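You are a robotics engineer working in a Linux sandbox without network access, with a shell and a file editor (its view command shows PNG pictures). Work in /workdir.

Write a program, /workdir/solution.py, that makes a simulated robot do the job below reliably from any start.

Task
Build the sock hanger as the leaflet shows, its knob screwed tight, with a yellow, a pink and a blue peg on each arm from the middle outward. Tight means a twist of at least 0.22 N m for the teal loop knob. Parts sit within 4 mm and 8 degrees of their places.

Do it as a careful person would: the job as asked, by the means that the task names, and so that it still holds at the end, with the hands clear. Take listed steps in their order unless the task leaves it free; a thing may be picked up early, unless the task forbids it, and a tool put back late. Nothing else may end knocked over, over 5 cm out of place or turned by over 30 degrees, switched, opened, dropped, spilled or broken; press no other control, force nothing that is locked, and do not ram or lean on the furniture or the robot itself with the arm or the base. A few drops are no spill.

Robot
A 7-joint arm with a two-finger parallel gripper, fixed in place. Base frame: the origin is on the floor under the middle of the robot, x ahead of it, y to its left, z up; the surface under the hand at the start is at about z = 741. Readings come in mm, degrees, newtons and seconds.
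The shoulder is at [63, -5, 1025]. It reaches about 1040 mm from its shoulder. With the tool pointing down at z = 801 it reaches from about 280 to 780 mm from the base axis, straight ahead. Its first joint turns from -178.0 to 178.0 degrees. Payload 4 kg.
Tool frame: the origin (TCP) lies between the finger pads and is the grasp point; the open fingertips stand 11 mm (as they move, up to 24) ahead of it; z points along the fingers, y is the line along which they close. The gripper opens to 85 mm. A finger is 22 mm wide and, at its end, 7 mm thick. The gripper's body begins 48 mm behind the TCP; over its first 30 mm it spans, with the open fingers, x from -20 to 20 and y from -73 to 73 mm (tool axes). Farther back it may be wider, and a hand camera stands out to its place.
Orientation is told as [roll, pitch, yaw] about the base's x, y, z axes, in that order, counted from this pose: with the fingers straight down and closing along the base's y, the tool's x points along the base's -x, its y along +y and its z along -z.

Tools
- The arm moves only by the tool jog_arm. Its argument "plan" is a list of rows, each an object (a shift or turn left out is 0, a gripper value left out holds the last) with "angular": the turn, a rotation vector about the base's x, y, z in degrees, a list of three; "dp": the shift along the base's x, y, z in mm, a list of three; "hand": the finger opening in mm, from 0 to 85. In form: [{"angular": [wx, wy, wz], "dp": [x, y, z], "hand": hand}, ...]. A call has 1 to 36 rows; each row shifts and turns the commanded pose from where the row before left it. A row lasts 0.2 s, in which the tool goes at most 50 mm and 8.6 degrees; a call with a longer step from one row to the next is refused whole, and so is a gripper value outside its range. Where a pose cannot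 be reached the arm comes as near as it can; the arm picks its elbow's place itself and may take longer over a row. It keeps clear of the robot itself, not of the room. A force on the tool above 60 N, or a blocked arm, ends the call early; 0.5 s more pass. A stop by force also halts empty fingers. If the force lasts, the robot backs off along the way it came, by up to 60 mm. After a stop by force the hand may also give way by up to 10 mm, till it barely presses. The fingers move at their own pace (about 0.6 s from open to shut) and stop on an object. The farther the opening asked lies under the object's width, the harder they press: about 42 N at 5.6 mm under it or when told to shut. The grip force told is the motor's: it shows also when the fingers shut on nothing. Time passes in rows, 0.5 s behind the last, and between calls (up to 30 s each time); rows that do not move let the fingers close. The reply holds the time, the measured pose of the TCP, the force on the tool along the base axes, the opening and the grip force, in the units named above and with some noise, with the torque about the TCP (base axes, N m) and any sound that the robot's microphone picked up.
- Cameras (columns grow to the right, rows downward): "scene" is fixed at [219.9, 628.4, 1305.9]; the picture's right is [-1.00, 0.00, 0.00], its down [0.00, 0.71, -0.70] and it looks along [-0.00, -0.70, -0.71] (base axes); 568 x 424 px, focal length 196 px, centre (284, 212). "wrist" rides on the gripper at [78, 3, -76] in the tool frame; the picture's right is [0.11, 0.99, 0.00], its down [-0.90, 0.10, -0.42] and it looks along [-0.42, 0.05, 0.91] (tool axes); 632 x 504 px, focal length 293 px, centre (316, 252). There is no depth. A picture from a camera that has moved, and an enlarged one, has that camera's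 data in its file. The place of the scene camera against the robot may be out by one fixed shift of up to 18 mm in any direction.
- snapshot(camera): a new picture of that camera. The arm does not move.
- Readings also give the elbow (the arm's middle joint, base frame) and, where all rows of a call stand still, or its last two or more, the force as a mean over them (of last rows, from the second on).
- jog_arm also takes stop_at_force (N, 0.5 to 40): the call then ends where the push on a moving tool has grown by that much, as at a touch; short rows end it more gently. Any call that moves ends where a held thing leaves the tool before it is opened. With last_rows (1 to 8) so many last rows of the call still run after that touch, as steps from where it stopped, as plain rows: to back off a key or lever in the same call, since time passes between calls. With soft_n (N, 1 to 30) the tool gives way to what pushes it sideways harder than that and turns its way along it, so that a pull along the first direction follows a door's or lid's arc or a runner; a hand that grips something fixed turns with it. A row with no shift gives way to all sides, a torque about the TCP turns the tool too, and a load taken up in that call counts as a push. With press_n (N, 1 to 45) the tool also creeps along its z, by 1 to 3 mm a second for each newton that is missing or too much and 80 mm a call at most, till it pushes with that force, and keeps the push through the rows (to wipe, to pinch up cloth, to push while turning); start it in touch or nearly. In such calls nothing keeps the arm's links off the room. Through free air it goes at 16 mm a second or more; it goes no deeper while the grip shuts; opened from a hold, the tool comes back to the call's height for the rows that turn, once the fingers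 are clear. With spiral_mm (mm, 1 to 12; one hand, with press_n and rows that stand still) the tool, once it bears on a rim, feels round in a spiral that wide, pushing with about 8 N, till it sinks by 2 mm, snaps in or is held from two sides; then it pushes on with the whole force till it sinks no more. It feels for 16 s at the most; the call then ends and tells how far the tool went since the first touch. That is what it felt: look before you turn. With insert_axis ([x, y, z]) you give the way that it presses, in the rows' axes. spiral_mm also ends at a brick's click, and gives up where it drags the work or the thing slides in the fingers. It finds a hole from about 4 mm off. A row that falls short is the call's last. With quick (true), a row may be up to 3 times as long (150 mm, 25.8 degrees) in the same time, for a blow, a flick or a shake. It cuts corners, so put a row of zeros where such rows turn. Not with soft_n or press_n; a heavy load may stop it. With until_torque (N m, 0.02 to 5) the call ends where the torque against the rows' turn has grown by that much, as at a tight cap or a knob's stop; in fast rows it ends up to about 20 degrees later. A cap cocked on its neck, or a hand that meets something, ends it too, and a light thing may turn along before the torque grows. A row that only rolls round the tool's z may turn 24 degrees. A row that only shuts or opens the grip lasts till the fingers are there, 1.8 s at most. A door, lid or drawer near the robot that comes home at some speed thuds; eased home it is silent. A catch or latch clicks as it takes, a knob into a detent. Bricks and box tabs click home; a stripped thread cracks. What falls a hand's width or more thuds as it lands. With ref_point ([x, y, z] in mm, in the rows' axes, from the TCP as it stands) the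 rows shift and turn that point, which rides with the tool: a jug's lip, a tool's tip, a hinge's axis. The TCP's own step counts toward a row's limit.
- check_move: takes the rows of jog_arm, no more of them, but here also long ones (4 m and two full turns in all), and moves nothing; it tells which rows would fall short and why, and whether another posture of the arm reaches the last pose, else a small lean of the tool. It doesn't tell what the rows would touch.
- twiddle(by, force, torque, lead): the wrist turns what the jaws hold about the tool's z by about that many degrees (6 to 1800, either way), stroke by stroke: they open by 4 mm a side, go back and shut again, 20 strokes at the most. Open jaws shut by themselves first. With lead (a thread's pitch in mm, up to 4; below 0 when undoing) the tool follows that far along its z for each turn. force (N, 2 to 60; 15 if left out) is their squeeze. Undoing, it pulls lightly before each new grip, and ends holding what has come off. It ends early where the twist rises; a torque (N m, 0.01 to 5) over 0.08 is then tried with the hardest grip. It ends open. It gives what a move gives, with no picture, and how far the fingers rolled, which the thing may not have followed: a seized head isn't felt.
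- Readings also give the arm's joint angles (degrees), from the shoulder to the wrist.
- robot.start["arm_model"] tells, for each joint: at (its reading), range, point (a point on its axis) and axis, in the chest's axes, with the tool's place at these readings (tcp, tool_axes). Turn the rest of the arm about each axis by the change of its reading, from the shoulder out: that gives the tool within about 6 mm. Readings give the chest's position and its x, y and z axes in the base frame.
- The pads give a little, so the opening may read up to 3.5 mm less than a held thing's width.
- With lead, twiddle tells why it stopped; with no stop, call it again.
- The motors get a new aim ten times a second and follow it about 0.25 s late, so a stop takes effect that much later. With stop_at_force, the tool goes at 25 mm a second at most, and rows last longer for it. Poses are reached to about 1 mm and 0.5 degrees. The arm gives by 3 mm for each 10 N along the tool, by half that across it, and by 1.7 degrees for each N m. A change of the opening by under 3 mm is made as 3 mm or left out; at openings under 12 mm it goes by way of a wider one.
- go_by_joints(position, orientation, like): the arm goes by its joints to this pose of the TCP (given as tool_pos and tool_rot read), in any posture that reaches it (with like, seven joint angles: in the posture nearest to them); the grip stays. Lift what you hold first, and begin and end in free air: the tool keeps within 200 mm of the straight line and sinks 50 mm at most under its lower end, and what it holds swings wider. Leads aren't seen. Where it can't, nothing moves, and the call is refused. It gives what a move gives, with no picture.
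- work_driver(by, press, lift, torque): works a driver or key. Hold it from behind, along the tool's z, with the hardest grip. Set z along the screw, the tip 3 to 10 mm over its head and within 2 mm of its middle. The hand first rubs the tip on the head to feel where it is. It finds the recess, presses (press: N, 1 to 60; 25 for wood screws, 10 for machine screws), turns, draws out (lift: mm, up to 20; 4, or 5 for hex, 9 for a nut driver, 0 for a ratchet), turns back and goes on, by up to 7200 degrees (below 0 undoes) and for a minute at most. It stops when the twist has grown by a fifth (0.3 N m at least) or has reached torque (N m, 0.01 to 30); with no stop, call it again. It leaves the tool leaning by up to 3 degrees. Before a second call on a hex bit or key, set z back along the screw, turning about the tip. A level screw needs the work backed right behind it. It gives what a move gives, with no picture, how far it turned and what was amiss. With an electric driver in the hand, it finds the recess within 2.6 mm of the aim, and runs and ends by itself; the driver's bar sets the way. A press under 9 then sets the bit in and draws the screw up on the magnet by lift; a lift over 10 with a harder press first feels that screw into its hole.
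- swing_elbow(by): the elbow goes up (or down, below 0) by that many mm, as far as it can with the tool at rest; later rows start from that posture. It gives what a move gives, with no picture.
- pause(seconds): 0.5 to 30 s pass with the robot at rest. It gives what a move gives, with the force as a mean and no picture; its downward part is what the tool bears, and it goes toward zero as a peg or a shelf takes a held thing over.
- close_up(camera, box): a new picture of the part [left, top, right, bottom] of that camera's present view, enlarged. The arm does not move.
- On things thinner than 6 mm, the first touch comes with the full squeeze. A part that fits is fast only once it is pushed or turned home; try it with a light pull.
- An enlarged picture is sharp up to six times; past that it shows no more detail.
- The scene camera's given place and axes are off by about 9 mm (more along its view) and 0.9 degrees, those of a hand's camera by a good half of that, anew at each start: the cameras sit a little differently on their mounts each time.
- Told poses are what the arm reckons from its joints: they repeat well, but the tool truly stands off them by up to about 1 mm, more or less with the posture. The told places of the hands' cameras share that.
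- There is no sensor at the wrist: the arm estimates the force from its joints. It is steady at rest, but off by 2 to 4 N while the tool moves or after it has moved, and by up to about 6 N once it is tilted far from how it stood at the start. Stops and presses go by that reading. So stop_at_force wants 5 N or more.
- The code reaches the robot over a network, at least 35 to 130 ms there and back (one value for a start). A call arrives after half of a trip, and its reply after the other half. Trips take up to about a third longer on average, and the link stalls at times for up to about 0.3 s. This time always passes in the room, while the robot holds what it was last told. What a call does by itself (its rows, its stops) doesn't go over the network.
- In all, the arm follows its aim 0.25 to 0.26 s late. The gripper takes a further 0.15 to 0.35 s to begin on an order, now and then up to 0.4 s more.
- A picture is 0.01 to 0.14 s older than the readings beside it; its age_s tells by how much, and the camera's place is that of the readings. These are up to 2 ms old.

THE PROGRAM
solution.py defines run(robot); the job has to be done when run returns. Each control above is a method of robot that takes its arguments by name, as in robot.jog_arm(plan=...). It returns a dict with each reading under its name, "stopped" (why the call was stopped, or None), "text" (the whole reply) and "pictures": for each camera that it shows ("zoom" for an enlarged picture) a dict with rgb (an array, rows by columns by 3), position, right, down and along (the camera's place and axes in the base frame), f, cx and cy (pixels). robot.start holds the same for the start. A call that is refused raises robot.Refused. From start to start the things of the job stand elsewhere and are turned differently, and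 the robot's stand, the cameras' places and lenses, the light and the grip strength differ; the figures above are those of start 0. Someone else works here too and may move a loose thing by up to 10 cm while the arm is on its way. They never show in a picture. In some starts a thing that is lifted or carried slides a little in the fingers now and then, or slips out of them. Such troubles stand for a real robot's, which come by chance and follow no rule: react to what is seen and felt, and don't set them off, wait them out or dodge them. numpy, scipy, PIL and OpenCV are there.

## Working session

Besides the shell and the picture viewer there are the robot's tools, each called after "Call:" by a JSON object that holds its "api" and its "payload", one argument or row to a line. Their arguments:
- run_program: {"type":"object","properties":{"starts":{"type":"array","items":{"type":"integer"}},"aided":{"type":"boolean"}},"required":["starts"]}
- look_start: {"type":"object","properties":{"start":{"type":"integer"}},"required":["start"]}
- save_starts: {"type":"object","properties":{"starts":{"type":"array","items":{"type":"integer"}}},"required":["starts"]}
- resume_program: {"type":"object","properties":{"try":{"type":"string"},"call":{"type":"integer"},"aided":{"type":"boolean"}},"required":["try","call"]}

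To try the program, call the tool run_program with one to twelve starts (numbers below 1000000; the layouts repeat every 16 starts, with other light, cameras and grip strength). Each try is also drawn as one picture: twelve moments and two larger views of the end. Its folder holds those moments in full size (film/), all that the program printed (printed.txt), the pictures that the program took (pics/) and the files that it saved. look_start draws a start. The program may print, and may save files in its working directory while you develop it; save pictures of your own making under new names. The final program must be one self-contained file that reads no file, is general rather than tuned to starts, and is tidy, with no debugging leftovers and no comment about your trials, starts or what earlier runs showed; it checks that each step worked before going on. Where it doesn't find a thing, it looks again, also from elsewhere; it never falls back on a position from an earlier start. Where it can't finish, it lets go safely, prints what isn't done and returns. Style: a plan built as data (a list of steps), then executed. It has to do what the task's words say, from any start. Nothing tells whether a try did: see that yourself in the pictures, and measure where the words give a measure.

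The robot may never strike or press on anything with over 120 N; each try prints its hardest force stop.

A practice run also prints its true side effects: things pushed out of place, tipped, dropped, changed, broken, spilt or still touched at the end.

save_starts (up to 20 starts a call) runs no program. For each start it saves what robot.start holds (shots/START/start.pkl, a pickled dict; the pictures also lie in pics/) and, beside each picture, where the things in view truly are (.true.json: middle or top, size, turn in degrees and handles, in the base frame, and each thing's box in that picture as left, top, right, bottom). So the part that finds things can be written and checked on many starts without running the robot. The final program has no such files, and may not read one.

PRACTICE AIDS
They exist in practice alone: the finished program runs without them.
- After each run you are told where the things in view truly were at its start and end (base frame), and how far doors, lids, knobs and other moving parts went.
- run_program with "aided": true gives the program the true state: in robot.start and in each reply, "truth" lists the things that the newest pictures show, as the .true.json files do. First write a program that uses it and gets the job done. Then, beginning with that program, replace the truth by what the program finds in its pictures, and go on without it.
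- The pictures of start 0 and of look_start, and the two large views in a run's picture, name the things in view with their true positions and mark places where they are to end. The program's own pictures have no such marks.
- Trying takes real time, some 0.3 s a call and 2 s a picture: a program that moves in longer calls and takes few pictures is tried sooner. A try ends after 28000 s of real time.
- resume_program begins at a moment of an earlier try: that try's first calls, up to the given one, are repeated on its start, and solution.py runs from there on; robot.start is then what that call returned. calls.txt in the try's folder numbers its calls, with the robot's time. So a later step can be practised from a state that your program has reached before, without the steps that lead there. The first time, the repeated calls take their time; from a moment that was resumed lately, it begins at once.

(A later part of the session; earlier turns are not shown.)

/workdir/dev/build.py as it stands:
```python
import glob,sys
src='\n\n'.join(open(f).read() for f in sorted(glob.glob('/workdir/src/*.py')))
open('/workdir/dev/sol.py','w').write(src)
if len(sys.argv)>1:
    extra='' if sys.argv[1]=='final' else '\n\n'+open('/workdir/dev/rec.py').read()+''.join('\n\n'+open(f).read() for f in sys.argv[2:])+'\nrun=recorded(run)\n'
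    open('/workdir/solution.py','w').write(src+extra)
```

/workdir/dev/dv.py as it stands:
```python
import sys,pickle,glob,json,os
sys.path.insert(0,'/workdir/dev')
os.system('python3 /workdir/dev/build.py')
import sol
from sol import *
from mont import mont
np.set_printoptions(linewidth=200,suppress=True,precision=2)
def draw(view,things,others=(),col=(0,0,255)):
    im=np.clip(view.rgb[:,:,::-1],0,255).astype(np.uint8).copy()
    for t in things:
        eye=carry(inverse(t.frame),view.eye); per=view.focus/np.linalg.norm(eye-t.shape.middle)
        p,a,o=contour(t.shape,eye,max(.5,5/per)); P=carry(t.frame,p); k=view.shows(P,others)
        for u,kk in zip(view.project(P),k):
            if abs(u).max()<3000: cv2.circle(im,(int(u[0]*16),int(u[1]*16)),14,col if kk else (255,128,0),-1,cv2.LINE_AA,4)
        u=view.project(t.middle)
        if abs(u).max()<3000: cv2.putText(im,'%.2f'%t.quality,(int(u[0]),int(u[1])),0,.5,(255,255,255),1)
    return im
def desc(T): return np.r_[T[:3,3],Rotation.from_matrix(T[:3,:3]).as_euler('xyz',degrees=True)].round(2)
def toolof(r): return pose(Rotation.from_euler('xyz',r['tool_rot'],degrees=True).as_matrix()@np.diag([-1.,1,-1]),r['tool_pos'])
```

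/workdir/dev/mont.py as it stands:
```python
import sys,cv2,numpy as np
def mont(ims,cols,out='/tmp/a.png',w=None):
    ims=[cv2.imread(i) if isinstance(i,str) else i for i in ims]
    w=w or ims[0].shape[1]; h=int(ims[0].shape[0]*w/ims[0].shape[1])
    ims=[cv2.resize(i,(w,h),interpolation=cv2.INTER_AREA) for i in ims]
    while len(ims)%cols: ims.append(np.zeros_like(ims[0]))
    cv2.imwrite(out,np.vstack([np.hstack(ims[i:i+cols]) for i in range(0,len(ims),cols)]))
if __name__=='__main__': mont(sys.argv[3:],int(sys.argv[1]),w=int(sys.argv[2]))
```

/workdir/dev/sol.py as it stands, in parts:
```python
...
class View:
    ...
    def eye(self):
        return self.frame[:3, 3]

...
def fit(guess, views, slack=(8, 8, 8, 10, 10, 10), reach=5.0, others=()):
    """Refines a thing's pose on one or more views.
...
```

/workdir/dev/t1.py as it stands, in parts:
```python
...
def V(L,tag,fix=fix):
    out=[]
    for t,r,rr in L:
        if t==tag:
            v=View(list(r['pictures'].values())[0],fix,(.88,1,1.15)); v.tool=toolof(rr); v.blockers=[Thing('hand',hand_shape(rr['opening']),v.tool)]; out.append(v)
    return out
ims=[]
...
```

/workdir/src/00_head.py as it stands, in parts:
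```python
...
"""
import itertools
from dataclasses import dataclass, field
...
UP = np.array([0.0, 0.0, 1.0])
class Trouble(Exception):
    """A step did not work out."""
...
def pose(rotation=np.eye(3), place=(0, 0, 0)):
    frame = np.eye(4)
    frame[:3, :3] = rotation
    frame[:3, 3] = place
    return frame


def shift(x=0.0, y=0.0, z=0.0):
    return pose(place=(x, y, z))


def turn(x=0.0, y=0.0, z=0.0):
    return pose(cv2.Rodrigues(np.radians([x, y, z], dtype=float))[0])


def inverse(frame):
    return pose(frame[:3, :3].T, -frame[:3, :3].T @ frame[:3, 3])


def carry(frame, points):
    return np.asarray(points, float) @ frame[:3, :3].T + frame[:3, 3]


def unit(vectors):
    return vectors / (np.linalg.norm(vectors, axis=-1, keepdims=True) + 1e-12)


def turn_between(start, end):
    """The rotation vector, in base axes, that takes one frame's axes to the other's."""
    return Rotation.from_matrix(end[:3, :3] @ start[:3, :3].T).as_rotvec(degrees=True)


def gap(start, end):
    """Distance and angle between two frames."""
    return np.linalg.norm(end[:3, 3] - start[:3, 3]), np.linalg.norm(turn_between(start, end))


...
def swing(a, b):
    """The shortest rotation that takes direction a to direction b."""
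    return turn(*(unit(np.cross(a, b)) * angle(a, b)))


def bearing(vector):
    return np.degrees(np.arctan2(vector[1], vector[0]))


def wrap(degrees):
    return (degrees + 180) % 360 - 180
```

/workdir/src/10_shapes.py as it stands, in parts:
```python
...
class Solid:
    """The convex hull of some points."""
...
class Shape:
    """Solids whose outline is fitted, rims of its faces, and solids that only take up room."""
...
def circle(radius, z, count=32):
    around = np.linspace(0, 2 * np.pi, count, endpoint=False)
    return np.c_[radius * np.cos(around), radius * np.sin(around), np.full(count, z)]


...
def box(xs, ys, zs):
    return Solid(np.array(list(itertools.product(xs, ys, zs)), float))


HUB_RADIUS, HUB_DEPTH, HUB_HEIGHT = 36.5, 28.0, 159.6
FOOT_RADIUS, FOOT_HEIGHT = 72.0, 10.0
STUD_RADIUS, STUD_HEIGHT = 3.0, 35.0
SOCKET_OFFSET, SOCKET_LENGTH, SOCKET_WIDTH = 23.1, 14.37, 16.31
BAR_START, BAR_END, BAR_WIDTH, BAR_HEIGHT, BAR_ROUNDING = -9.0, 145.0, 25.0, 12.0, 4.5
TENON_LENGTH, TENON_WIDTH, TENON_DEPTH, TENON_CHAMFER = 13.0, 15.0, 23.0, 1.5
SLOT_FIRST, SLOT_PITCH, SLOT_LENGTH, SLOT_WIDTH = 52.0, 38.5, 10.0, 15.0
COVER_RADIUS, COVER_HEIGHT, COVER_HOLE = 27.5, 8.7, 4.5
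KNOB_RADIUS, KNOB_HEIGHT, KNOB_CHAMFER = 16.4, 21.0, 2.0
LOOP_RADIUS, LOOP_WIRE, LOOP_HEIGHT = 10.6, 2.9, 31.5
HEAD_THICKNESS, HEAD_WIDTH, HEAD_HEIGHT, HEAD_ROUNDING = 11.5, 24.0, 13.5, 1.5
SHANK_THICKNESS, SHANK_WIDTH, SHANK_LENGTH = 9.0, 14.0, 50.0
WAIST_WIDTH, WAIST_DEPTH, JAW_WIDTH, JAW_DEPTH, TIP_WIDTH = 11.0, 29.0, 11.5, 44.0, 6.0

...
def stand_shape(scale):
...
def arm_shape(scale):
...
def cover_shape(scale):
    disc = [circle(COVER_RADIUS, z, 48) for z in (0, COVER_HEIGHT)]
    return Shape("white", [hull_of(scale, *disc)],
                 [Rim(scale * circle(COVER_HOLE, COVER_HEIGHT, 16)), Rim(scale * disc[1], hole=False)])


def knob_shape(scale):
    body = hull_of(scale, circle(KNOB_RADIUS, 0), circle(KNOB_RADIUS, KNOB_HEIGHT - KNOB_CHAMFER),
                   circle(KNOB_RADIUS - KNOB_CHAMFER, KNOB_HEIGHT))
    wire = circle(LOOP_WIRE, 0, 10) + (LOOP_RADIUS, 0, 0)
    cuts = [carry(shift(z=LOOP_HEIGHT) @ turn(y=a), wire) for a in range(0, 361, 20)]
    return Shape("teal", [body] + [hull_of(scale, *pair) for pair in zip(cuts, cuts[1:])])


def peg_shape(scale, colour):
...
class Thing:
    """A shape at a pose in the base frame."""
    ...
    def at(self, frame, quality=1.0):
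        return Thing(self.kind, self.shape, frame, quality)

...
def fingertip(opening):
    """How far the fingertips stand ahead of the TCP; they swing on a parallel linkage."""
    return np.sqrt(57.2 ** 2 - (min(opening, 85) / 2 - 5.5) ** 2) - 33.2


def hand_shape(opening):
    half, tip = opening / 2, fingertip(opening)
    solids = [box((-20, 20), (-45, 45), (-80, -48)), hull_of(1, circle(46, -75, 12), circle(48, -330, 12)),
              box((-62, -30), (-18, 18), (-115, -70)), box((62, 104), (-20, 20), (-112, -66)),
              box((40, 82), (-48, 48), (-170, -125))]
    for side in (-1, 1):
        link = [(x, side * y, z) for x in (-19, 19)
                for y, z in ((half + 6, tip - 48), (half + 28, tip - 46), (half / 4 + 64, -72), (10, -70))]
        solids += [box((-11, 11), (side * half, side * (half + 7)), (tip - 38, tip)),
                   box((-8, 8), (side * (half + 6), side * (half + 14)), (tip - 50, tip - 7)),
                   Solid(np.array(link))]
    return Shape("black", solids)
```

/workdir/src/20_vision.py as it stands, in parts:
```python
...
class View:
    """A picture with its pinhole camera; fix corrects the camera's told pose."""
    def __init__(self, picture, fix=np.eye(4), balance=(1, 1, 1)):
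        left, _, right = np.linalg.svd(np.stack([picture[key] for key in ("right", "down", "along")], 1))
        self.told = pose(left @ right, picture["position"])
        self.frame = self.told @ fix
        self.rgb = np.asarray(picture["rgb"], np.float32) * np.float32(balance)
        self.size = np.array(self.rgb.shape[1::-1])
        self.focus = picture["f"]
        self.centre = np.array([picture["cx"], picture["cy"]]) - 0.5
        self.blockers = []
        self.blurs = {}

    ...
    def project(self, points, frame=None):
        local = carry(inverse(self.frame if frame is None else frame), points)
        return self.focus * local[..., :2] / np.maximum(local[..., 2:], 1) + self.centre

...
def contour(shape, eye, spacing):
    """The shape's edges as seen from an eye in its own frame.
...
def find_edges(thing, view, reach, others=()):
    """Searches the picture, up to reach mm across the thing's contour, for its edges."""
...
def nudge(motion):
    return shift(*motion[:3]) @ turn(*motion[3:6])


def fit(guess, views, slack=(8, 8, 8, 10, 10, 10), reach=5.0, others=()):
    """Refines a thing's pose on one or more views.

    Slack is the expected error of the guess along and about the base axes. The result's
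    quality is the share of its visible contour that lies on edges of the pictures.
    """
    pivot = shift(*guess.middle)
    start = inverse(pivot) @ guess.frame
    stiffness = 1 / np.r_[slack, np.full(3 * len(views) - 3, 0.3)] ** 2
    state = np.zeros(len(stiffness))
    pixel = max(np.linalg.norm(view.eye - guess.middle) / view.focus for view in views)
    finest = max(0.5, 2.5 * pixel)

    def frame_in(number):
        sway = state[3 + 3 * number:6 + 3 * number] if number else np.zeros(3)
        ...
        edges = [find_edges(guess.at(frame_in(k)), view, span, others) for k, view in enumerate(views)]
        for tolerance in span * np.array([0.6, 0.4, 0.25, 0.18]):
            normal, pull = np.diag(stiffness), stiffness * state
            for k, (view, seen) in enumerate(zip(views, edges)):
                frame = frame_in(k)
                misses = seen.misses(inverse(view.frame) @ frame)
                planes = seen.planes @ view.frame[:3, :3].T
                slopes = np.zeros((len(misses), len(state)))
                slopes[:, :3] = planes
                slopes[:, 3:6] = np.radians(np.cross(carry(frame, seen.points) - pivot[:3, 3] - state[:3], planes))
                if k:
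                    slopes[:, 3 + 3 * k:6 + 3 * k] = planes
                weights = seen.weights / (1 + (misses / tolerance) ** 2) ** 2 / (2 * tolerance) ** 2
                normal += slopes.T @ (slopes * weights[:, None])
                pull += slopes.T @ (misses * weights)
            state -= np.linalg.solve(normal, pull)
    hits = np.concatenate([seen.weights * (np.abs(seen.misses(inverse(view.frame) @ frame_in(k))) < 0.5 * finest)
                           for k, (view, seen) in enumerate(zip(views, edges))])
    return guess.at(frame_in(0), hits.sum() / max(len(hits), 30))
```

View /tmp/a.png

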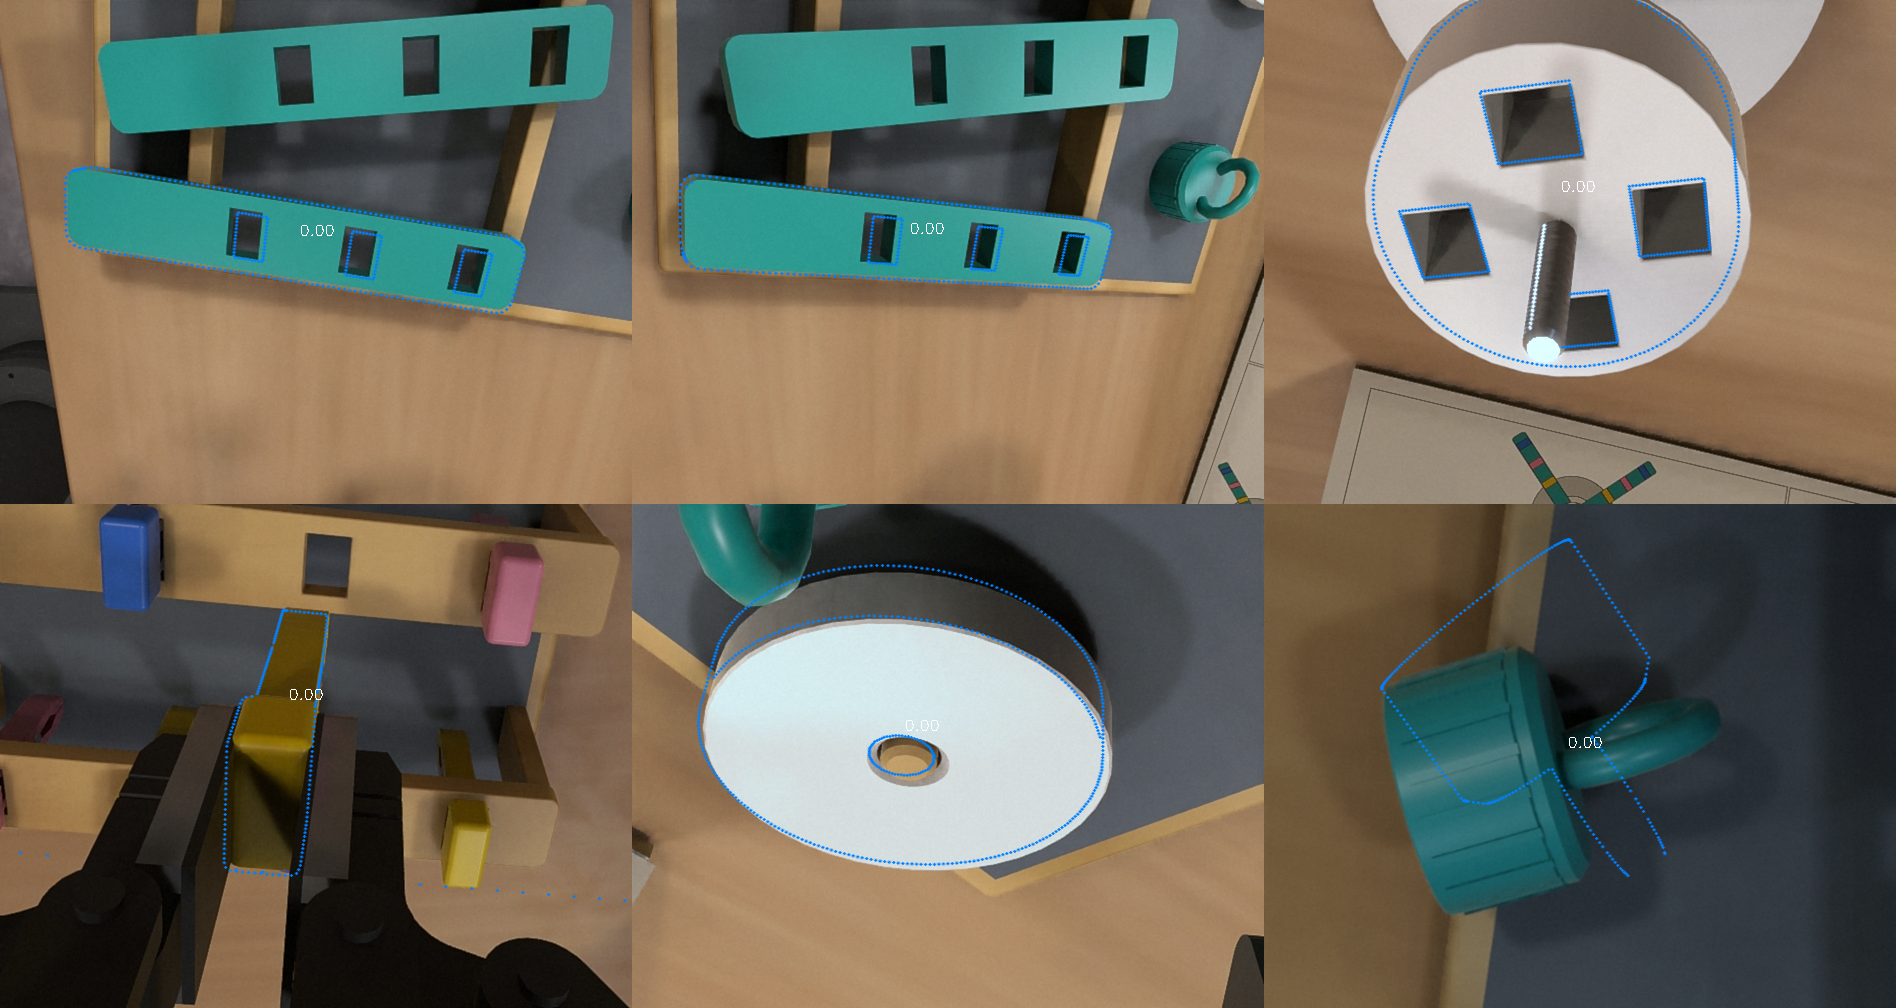

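```bash
cd /workdir && python3 - <<'E'
s=open('src/10_shapes.py').read()
a=s.index('def hand_shape')
s=s[:a]+'''def finger_shape(opening):
    half, tip = opening / 2, fingertip(opening)
    solids = []
    for side in (-1, 1):
        link = [(x, side * y, z) for x in (-19, 19)
                for y, z in ((half + 2, tip - 46), (half + 28, tip - 46), (half / 4 + 64, -72), (5, -70))]
        solids += [box((-11, 11), (side * half, side * (half + 7)), (tip - 38, tip)),
                   box((-8, 8), (side * (half + 6), side * (half + 14)), (tip - 50, tip - 7)),
                   Solid(np.array(link))]
    return Shape("black", solids)
'''
s=s.replace("HUB_RADIUS, HUB_DEPTH, HUB_HEIGHT = 36.5,","HUB_RADIUS, HUB_DEPTH, HUB_HEIGHT = 38.3,").replace("52.0, 38.5, 10.0, 15.0","51.0, 38.5, 11.0, 16.0").replace("27.5, 8.7, 4.5","27.5, 8.7, 5.4")
open('src/10_shapes.py','w').write(s)
E
cat >> dev/dv.py <<'E'
from scipy.spatial import cKDTree
def fit_dims(names,cases,rounds=4,reach=1.0,verbose=True):
    """cases: (make(), frame, views)"""
    x0=np.array([getattr(sol,n) for n in names],float); x=x0.copy(); frames=[c[1] for c in cases]
    def setp(x):
        for n,v in zip(names,x): setattr(sol,n,float(v))
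    for it in range(rounds):
        setp(x); H=np.eye(len(x))/4; g=(x-x0)/4; allr=[]
        for ci,(make,_,views) in enumerate(cases):
            t=fit(Thing('x',make(),frames[ci]),views,reach=1.5); frames[ci]=t.frame
            obs=[]
            for v in views:
                e=find_edges(t,v,reach if it<rounds-1 else reach/2); C=carry(inverse(v.frame)@t.frame,e.points); C=C-e.planes*(C*e.planes).sum(1)[:,None]; k=e.weights>.5; obs.append(C[k]/C[k,2:])
            def res(shape,m):
                out=[]
                for k,(v,o) in enumerate(zip(views,obs)):
                    F=shift(*(m[3+3*k:6+3*k] if k else (0,0,0)))@t.frame@nudge(m); M=inverse(v.frame)@F
                    p,a,_=contour(shape,inverse(M)[:3,3],.25); C=carry(M,p); A=a@M[:3,:3].T
                    j=cKDTree(C[:,:2]/C[:,2:]).query(o[:,:2])[1]; out.append(((o*C[j,2:]-C[j])*A[j]).sum(1))
                return np.concatenate(out)
            n=3+3*len(views); sh=make(); r=res(sh,np.zeros(n)); allr.append(r)
            Jp=np.array([(res(sh,.02*np.eye(n)[i])-r)/.02 for i in range(n)]).T; Jx=[]
            for i in range(len(x)):
                setp(x+.02*np.eye(len(x))[i]); Jx.append((res(make(),np.zeros(n))-r)/.02)
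            setp(x); Jx=np.array(Jx).T
            tol=[.5,.3,.15,.1,.1,.1,.1][it]
            w=(1/(1+(r/tol)**2)**2/.2**2)*(abs(Jx).max(1)<3)*(abs(Jp).max(1)<4)
            Hp=Jp.T@(Jp*w[:,None])+np.diag(np.r_[np.full(6,.01),np.full(n-6,1/.09)]); B=Jx.T@(Jp*w[:,None])
            H+=Jx.T@(Jx*w[:,None])-B@np.linalg.solve(Hp,B.T); g+=Jx.T@(r*w)-B@np.linalg.solve(Hp,Jp.T@(r*w))
        x=x-np.linalg.solve(H,g)
    setp(x); sd=np.sqrt(np.diag(np.linalg.inv(H)))
    print(', '.join('%s=%.2f(%.2f)'%a for a in zip(names,x,sd)),'| med',np.median(abs(np.concatenate(allr))).round(3))
    return [fit(Thing('x',c[0](),f),c[2],reach=1) for c,f in zip(cases,frames)]
E
sed -i 's/hand_shape/finger_shape/' dev/t1.py
python3 - <<'E'
s=open('/workdir/dev/t1.py').read()
s=s[:s.index('ims=[]')]+'''ims=[]
vs=V(L,'armz'); t0=time.time(); z=V(L,'z')
a=fit(Thing('arm',arm_shape(1),shift(493,413,777)@turn(z=-13)@shift(-68)),vs); print(desc(a.frame),a.quality,time.time()-t0)
b=fit(Thing('arm',arm_shape(1),z[0].tool@turn(y=180)@shift(-33,0,-23)),[z[0]]); G=inverse(z[0].tool)@b.frame; print(desc(G),b.quality)
S=V(L,'s',np.eye(4)); cs=[]
for v in S[:3]:
    best=max((fit(b.at(shift(*(v.frame[:3,:3]@[dx,dy,0]))@v.tool@G),[v],slack=(15,15,15,3,3,3)) for dx in (-10,-5,0,5,10) for dy in (-10,-5,0,5,10)),key=lambda t:t.quality); print(best.quality); v.blockers[0].frame=best.frame@inverse(G); cs.append(best)
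mk=lambda:sol.arm_shape(1)
r=fit_dims('BAR_START BAR_END BAR_WIDTH BAR_HEIGHT BAR_ROUNDING TENON_LENGTH TENON_WIDTH TENON_DEPTH TENON_CHAMFER SLOT_FIRST SLOT_PITCH SLOT_LENGTH SLOT_WIDTH'.split(),[(mk,a.frame,vs),(mk,b.frame,z[:1])]+[(mk,c.frame,[v]) for c,v in zip(cs,S)],rounds=6)
ims+=[draw(vs[2],r[:1]),draw(S[0],r[2:3]+S[0].blockers)]; print([t.quality for t in r])
vs=V(L6,'hubz'); vs=[vs[4],vs[6],vs[9],vs[0],z[5]]; h=fit(Thing('stand',stand_shape(1),shift(478,186,900)@turn(z=-76)),vs); print(desc(h.frame),h.quality)
r=fit_dims('HUB_RADIUS HUB_DEPTH SOCKET_OFFSET SOCKET_LENGTH SOCKET_WIDTH'.split(),[(lambda:sol.stand_shape(1),h.frame,vs)]); h=r[0]
ims.append(draw(z[5],[h,Thing('',Shape('white',h.shape.extras[:1]),h.frame)]))
v=V(L6,'z')[1]; p=fit(Thing('peg',peg_shape(1,'yellow'),v.tool@shift(z=24)@turn(x=180)@turn(z=90)),[v]); G=inverse(v.tool)@p.frame; print(desc(G),p.quality)
S=V(L6,'s',np.eye(4)); cs=[]
for w in S:
    best=max((fit(p.at(shift(*(w.frame[:3,:3]@[dx,dy,0]))@w.tool@G),[w],slack=(15,15,15,3,3,3)) for dx in (-10,-5,0,5,10) for dy in (-10,-5,0,5,10)),key=lambda t:t.quality); print(best.quality); w.blockers[0].frame=best.frame@inverse(G); cs.append(best)
mk=lambda:sol.peg_shape(1,'yellow')
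r=fit_dims('HEAD_THICKNESS HEAD_HEIGHT HEAD_ROUNDING SHANK_THICKNESS SHANK_WIDTH SHANK_LENGTH WAIST_WIDTH WAIST_DEPTH JAW_WIDTH JAW_DEPTH TIP_WIDTH'.split(),[(mk,p.frame,[v])]+[(mk,c.frame,[w]) for c,w in zip(cs,S)],rounds=6)
ims+=[draw(v,r[:1]+v.blockers),draw(S[1],r[2:3])]
c=fit(Thing('cover',cover_shape(1),shift(664,506,758)),[z[3]]); print(desc(c.frame),c.quality)
r=fit_dims('COVER_HEIGHT COVER_HOLE'.split(),[(lambda:sol.cover_shape(1),c.frame,[z[3]])]); print(desc(r[0].frame))
L5=pickle.load(open('runs/005_start6/log.pkl','rb')); vs=V(L5,'knobz',nudge([-1.032,2.805,-3.608,-0.107,1.018,-1.53]))
k=max((fit(Thing('knob',knob_shape(.985),shift(501,465,756)@turn(z=a)@turn(y=90)@shift(z=-22)),vs[:1],reach=10) for a in range(60,140,20)),key=lambda t:t.quality); print(desc(k.frame),k.middle,k.quality)
ks=[max((fit(k.at(shift(dx,dy)@k.frame),[v],reach=8) for dx in (-10,0,10) for dy in (-10,0,10)),key=lambda t:t.quality) for v in vs]
r=fit_dims('KNOB_HEIGHT KNOB_CHAMFER LOOP_RADIUS LOOP_WIRE LOOP_HEIGHT'.split(),[(lambda:sol.knob_shape(.985),k.frame,[v]) for k,v in zip(ks,vs)])
ims.append(draw(vs[0],r[:1]))
mont(ims,3,w=560)
'''
open('/workdir/dev/t1.py','w').write(s)
E
python3 dev/t1.py
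```

```text
[425.42 429.2  777.33  -0.32   0.13 -12.8 ] 0.8992955 0.14494824409484863
[  32.86    0.77   27.75 -178.33    6.02  178.55] 0.5046198
0.87118644
0.78424525
0.809048
BAR_START=-9.09(0.05), BAR_END=144.93(0.32), BAR_WIDTH=25.12(0.06), BAR_HEIGHT=11.30(0.06), BAR_ROUNDING=4.80(0.09), TENON_LENGTH=13.50(0.06), TENON_WIDTH=15.38(0.11), TENON_DEPTH=23.08(0.08), TENON_CHAMFER=1.92(0.08), SLOT_FIRST=49.25(0.12), SLOT_PITCH=38.66(0.09), SLOT_LENGTH=10.88(0.04), SLOT_WIDTH=15.67(0.05) | med 0.048
[np.float32(0.9796644), np.float32(0.573668), np.float32(0.968), np.float32(0.9393811), np.float32(0.99743587)]
[478.17 186.41 901.06   0.02  -0.03 -76.13] 0.97895706
HUB_RADIUS=38.27(0.04), HUB_DEPTH=27.26(0.18), SOCKET_OFFSET=23.08(0.03), SOCKET_LENGTH=14.32(0.03), SOCKET_WIDTH=16.31(0.03) | med 0.168
[ -1.55  -0.53  26.71 178.89  -0.37 -87.82] 0.97321427
0.7236191
0.6175377
0.6827644
HEAD_THICKNESS=10.05(0.29), HEAD_HEIGHT=12.68(1.16), HEAD_ROUNDING=1.29(0.21), SHANK_THICKNESS=8.87(0.15), SHANK_WIDTH=14.37(0.48), SHANK_LENGTH=50.45(1.14), WAIST_WIDTH=10.32(0.36), WAIST_DEPTH=29.59(1.17), JAW_WIDTH=11.58(0.27), JAW_DEPTH=43.11(0.96), TIP_WIDTH=6.20(0.96) | med 0.044
[662.52 506.26 759.5    0.01  -0.35  -0.85] 0.7462956
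COVER_HEIGHT=7.94(0.05), COVER_HOLE=5.55(0.07) | med 0.025
[662.4  506.18 760.35  -0.01  -0.3   -2.76]
[515.35 449.03 760.5  -25.88  86.18 104.48] [501.08 465.8  761.82] 0.88538927
KNOB_HEIGHT=20.76(0.11), KNOB_CHAMFER=1.80(0.09), LOOP_RADIUS=11.43(0.42), LOOP_WIRE=2.77(0.11), LOOP_HEIGHT=29.29(0.33) | med 0.032
```

View /tmp/a.png

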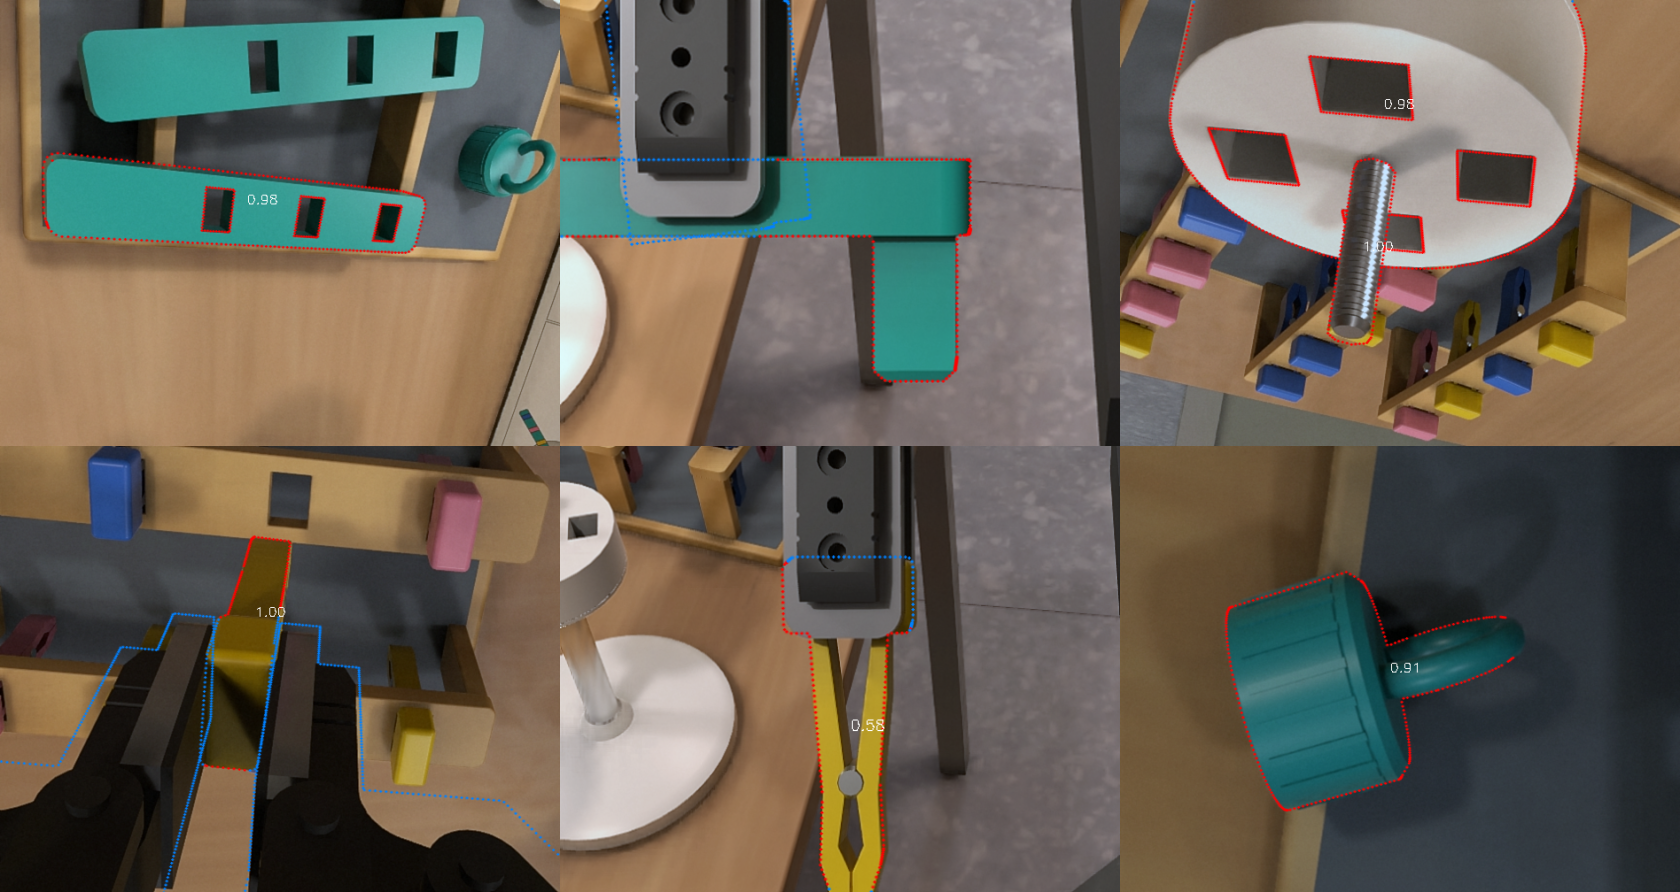

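```bash
cd /workdir && df -h . /tmp | tail -2 && python3 - <<'E'
s=open('src/10_shapes.py').read()
s=s.replace("38.3, 28.0, 159.6","38.27, 27.2, 159.8").replace("-9.0, 145.0, 25.0, 12.0, 4.5","-9.1, 144.9, 25.1, 11.4, 4.8").replace("13.0, 15.0, 23.0, 1.5","13.5, 15.4, 23.1, 1.9").replace("51.0, 38.5, 11.0, 16.0","49.25, 38.65, 10.9, 15.7").replace("27.5, 8.7, 5.4","27.5, 8.5, 5.55").replace("16.4, 21.0, 2.0","16.4, 21.0, 1.8").replace("10.6, 2.9, 31.5","11.4, 2.85, 30.8").replace("11.0, 29.0, 11.5, 44.0, 6.0","10.2, 29.3, 11.4, 43.0, 6.0").replace("9.0, 14.0, 50.0","8.8, 14.0, 50.0").replace("3.0, 35.0","3.0, 34.3")
open('src/10_shapes.py','w').write(s)
s=open('src/20_vision.py').read()
s=s.replace('''reach=5.0, others=()):
    """Refines''','''reach=5.0, others=(), axes=np.eye(4)):
    """Refines''').replace("along and about the base axes. The result's","along and about the given axes. The result's")
s=s.replace("pivot = shift(*guess.middle)","pivot = pose(axes[:3, :3], guess.middle)")
s=s.replace('''                slopes[:, :3] = planes
                slopes[:, 3:6] = np.radians(np.cross(carry(frame, seen.points) - pivot[:3, 3] - state[:3], planes))
''','''                slopes[:, :3] = planes @ pivot[:3, :3]
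                levers = carry(inverse(pivot) @ frame, seen.points) - state[:3]
                slopes[:, 3:6] = np.radians(np.cross(levers, slopes[:, :3]))
''')
open('src/20_vision.py','w').write(s)
E
cat > src/40_arm.py <<'E'
# ---------------------------------------------------------------- the arm

DOWN = turn(y=180)


def tool_frame(reading):
    return pose(Rotation.from_euler("xyz", reading["tool_rot"], degrees=True).as_matrix(), reading["tool_pos"]) @ DOWN


def lean_and_spin(frame):
    """Splits a tool orientation into a spin about the vertical and a lean away from it."""
    lean = swing(-UP, frame[:3, 2])
    return turn_between(np.eye(4), lean), bearing((inverse(lean) @ frame @ DOWN)[:3, 0])


class Reach:
    """An elbow-up model of the arm, for judging poses before the robot is asked."""

    def __init__(self, start):
        model = start["arm_model"]
        base, shoulder, _, elbow, _, wrist, _ = np.array(model["point"])
        self.shoulder = np.array([base[0], base[1], shoulder[2]]) + start["chest position"]
        self.upper = np.linalg.norm(elbow - shoulder)
        self.fore = np.linalg.norm(wrist - elbow)
        self.hand = np.linalg.norm(model["tcp"] - wrist)

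    def wrist(self, frame):
        return frame[:3, 3] - self.hand * frame[:3, 2] - self.shoulder

    def outward(self, point):
        return unit((point - self.shoulder) * (1, 1, 0))

    def joints(self, frame):
        """The elbow's bend and the three wrist angles."""
        wrist = self.wrist(frame)
        bend = np.arccos(np.clip((wrist @ wrist - self.upper ** 2 - self.fore ** 2) / (2 * self.upper * self.fore), -1, 1))
        pitch = (np.arctan2(np.hypot(*wrist[:2]), wrist[2])
                 + np.arctan2(self.upper * np.sin(bend), self.fore + self.upper * np.cos(bend)))
        rest = turn(y=-np.degrees(pitch)) @ turn(z=-bearing(wrist)) @ frame
        return np.degrees([bend, -np.arctan2(rest[1, 2], rest[0, 2]), np.arccos(np.clip(rest[2, 2], -1, 1)),
                           np.arctan2(rest[2, 1], rest[2, 0])])

    def strain(self, frame):
        """Zero for a comfortable pose, growing toward the joints' ends, infinite beyond them."""
        bend, twist, flex, roll = self.joints(frame)
        shares = np.array([(36 - bend) / 20, (bend - 122) / 18, (abs(twist) - 70) / 50,
                           (35 - flex) / 20, (flex - 102) / 11, (abs(roll) - 140) / 32])
        return np.inf if shares.max() > 1 else np.sum(np.maximum(shares, 0) ** 2)

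    def drawn_in(self, frame):
        """The frame, moved level toward the shoulder as far as the arm's length demands."""
        wrist = self.wrist(frame)
        excess = np.hypot(*wrist[:2]) - np.sqrt((0.99 * (self.upper + self.fore)) ** 2 - wrist[2] ** 2)
        return shift(*(-max(excess, 0) * unit(wrist * (1, 1, 0)))) @ frame

    def winding(self, frame, twist, roll):
        """The tool's spin, counted with the full turn that these wrist angles stand for."""
        rough = bearing(self.wrist(frame)) + 0.7 * twist + roll - 180
        return rough + wrap(lean_and_spin(frame)[1] - rough)

    def line(self, start, goal, spin=None, step=40.0):
        """Frames, one a row, from start to goal; spin is the turn about the vertical on the way."""
        (lean, first), (last_lean, last) = lean_and_spin(start), lean_and_spin(goal)
        spin = wrap(last - first) if spin is None else spin
        rows = int(max(gap(start, goal)[0] / step, (abs(spin) + np.linalg.norm(last_lean - lean)) / 8)) + 1
        return [shift(*(start[:3, 3] + share * (goal - start)[:3, 3])) @ turn(*(lean + share * (last_lean - lean)))
                @ turn(z=first + share * spin) @ DOWN for share in np.arange(1, rows + 1) / rows]


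class Arm:
    """The robot's controls in terms of frames, and its wrist camera."""

    def __init__(self, robot):
        self.robot = robot
        self.reading = robot.start
        self.reach = Reach(robot.start)
        self.lens = View(robot.snapshot(camera="wrist")["pictures"]["wrist"])
        self.mount = inverse(self.frame) @ self.lens.told
        self.fix = np.eye(4)
        self.balance = np.ones(3)

    @property
    def frame(self):
        return tool_frame(self.reading)

    @property
    def opening(self):
        return self.reading["opening"]

    @property
    def force(self):
        return np.array(self.reading["ft_force"])

    def do(self, control, **arguments):
        try:
            self.reading = getattr(self.robot, control)(**arguments)
        except self.robot.Refused as refusal:
            raise Trouble(f"{control} was refused: {refusal}") from None
        return self.reading

    def rows(self, frames):
        rows, here = [], self.frame
        for frame in frames:
            distance, degrees = gap(here, frame)
            parts = int(max(distance / 49, degrees / 8.5)) + 1
            rows += parts * [{"dp": ((frame - here)[:3, 3] / parts).tolist(),
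                              "angular": (turn_between(here, frame) / parts).tolist()}]
            here = frame
        return rows

    def follow(self, frames, **options):
        """Goes through the frames and settles; gives the reason if the robot stopped short."""
        rows = self.rows(frames) + [{}, {}]
        for first in range(0, len(rows), 36):
            if self.do("jog_arm", plan=rows[first:first + 36], **options)["stopped"]:
                break
        return self.reading["stopped"]

    def slide(self, goal, step=40.0, **options):
        return self.follow(self.reach.line(self.frame, goal, step=step), **options)

    def spin_to(self, goal):
        """The turn about the vertical that leads to the goal within the wrist's range."""
        joints = self.reading["joint angles"]
        _, twist, _, roll = self.reach.joints(goal)
        return self.reach.winding(goal, twist, roll) - self.reach.winding(self.frame, joints[4], joints[6])

    def grip(self, opening):
        self.do("jog_arm", plan=[{"hand": float(np.clip(opening, 0, 85))}, {}, {}])

    def vantage(self, frame, opening=None):
        """The camera of the whole picture with the tool at that frame."""
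        view = copy.copy(self.lens)
        view.frame = frame @ self.mount @ self.fix
        view.blockers = [Thing("fingers", finger_shape(round(self.opening if opening is None else opening)), frame)]
        return view

    def look(self, points=None, margin=8.0):
        """A picture, enlarged to the given points with a margin in mm round them."""
        whole = self.vantage(self.frame)
        middle, size = whole.size / 2, whole.size
        if points is not None:
            pixels = np.clip(whole.project(points), 0, whole.size)
            border = margin * whole.focus / max(carry(inverse(whole.frame), points)[:, 2].min(), 80)
            size = whole.size * np.clip(((np.ptp(pixels, axis=0) + 2 * border) / whole.size).max(), 1 / 6, 1)
            middle = np.clip((pixels.min(0) + pixels.max(0)) / 2, size / 2, whole.size - size / 2)
        corners = np.r_[middle - size / 2, middle + size / 2].round().astype(int).tolist()
        view = View(self.robot.close_up(camera="wrist", box=corners)["pictures"]["zoom"], self.fix, self.balance)
        view.tool = view.told @ inverse(self.mount)
        view.blockers = [whole.blockers[0].at(view.tool)]
        return view
E
sed -i 's/^import itertools/import copy\nimport functools\nimport itertools/' src/00_head.py
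sed -i 's/^def finger_shape/@functools.cache\ndef finger_shape/' src/10_shapes.py
sed -i 's/        self.blockers = \[\]/        self.tool = None\n        self.blockers = []/' src/20_vision.py
cat > dev/rec.py <<'E'
def recorded(run):
    import pickle,traceback,time,builtins
    class Rec:
        def __init__(s,robot): s._r=robot; s.start=robot.start; s.Refused=robot.Refused; s.log=[('start',{},s._strip(robot.start))]; s.truth=robot.start.get('truth')
        def _strip(s,r):
            r=dict(r); r['pictures']={k:{kk:vv for kk,vv in v.items() if kk!='rgb'} for k,v in r.get('pictures',{}).items()}; return r
        def __getattr__(s,name):
            def call(**kw):
                try: r=getattr(s._r,name)(**kw)
                except s.Refused as e:
                    s.log.append((name,kw,{'refused':str(e),'pictures':{}})); raise
                s.log.append((name,kw,s._strip(r)))
                if r.get('truth'): s.truth=r['truth']
                if len(s.log)%50==0: pickle.dump(s.log,open('log.pkl','wb'))
                return r
            return call
    def wrapped(robot):
        rec=Rec(robot); out=open('out.txt','w')
        def pr(*a,**k): builtins.print('[%d]'%(len(rec.log)-1),*a,file=out,flush=True)
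        globals()['print']=pr; globals()['REC']=rec
        np.set_printoptions(linewidth=200,suppress=True,precision=2)
        try: run(rec)
        except Exception: pr('CRASH',traceback.format_exc()); builtins.print('CRASH')
        finally: pickle.dump(rec.log,open('log.pkl','wb'))
    return wrapped
E
cat >> dev/dv.py <<'E'
class Log:
    def __init__(s,d):
        if isinstance(d,int): d=glob.glob('/workdir/runs/%03d_*'%d)[0]
        s.d=d; s.L=pickle.load(open(d+'/log.pkl','rb')); s.files={}
        fs=sorted(glob.glob(d+'/pics/*.png'),key=lambda f:int(os.path.basename(f).split('_')[0]))
        fs=[f for f in fs if not os.path.basename(f).startswith('000_')]
        s.pics=[i for i,(n,kw,r) in enumerate(s.L) if i and r['pictures']]
        s.files=dict(zip(s.pics,fs))
    def pic(s,i):
        p=dict(list(s.L[i][2]['pictures'].values())[0]); p['rgb']=cv2.imread(s.files[i])[:,:,::-1].copy(); return p
    def reading(s,i):
        while 'tool_pos' not in s.L[i][2]: i-=1
        return s.L[i][2]
    def view(s,i,fix=np.eye(4),bal=(1,1,1)):
        v=View(s.pic(i),fix,bal); r=s.reading(i); v.tool=toolof(r); v.blockers=[Thing('fingers',finger_shape(round(r['opening'])),v.tool)]; return v
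E
cat > dev/x_survey.py <<'E'
def run(robot):
    arm=Arm(robot); T=robot.start['truth']
    g=lambda n:[np.array(t['centre']) for t in T if n in t['name']]
    def go(F):
        path=[arm.reach.drawn_in(f) for f in arm.reach.line(arm.frame,F,arm.spin_to(F))]
        st=arm.follow(path); print('go',F[:3,3],np.round(gap(arm.frame,path[-1]),1),arm.reach.joints(path[-1]).round(),arm.reading['joint angles'],st)
    def at(P,dist,spin,lean=0,side=0):
        az=bearing(arm.reach.outward(P)); F=turn(z=az)@turn(y=-lean,x=side)@turn(z=spin)@DOWN
        return shift(*(P-F[:3,:3]@(dist*np.array([-.17,0,.985])+arm.mount[:3,3])))@F
    for az in (-15,20,50):
        go(shift(60,0,0)@turn(z=az)@shift(520,0,1130)@turn(y=-10)@turn(z=-90)@DOWN); arm.look()
    robot.snapshot(camera='wrist')
    tray=np.mean(g('arm')+g('cover')+g('knob'),0)
    for sp,ln,sd in ((-90,20,-15),(-180,20,0)):
        go(at(tray,350,sp,ln,sd)); arm.look(tray+circle(190,0),0)
    hub=g('stand')[0]+[0,0,62]
    for sp,ln,sd in ((-180,25,0),(-270,10,0),(-180,5,0),(-90,10,0),(-50,35,0),(-90,10,-25)):
        go(at(hub,215,sp,ln,sd)); arm.look(hub+circle(45,0))
    rack=np.mean(g('peg'),0)+[0,0,25]
    for sp,ln,sd in ((-90,5,0),(-180,5,0)):
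        go(at(rack,300,sp,ln,sd)); arm.look(rack+circle(165,0),0)
    sc=View(robot.start['pictures']['scene']); u=sc.project(hub+[330,20,-10]); h=sc.focus*300/np.linalg.norm(sc.eye-hub-[330,20,0])
    robot.close_up(camera='scene',box=[int(max(0,u[0]-1.34*h)),int(max(0,u[1]-h)),int(min(568,u[0]+1.34*h)),int(min(424,u[1]+h))])
E
python3 dev/build.py dev dev/x_survey.py; python3 -c "
import pickle,glob
for i in list(range(32))+[38,1606]:
    s=pickle.load(open(f'shots/{i}/start.pkl','rb')); print(i,s['pictures']['scene']['position'].round(),end='; ')
"
```

```text
/dev/vda        252G  1.6G   80G   2% /
/dev/vda        252G  1.6G   80G   2% /
0 [ 220.  628. 1306.]; 1 [ 236.  487. 1312.]; 2 [  77.  643. 1314.]; 3 [  56.  636. 1466.]; 4 [  62.  628. 1479.]; 5 [ 233.  634. 1313.]; 6 [ 219. -479. 1454.]; 7 [  69.  635. 1306.]; 8 [  70.  640. 1476.]; 9 [  77.  495. 1304.]; 10 [  63.  634. 1461.]; 11 [ 238.  645. 1304.]; 12 [  50. -627. 1470.]; 13 [  66.  632. 1315.]; 14 [  69.  638. 1305.]; 15 [ 231.  640. 1460.]; 16 [ 235.  487. 1304.]; 17 [ 239.  493. 1312.]; 18 [  74.  492. 1310.]; 19 [  68.  496. 1468.]; 20 [ 240.  639. 1317.]; 21 [  66. -629. 1319.]; 22 [  66. -627. 1463.]; 23 [  71.  638. 1306.]; 24 [  62.  627. 1321.]; 25 [  66.  486. 1296.]; 26 [  63.  630. 1305.]; 27 [  68.  492. 1465.]; 28 [ 400. -481. 1467.]; 29 [  76.  646. 1319.]; 30 [  54. -628. 1464.]; 31 [ 229.  486. 1461.]; 38 [  54. -484. 1450.]; 1606 [  68. -628. 1465.]; 
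```

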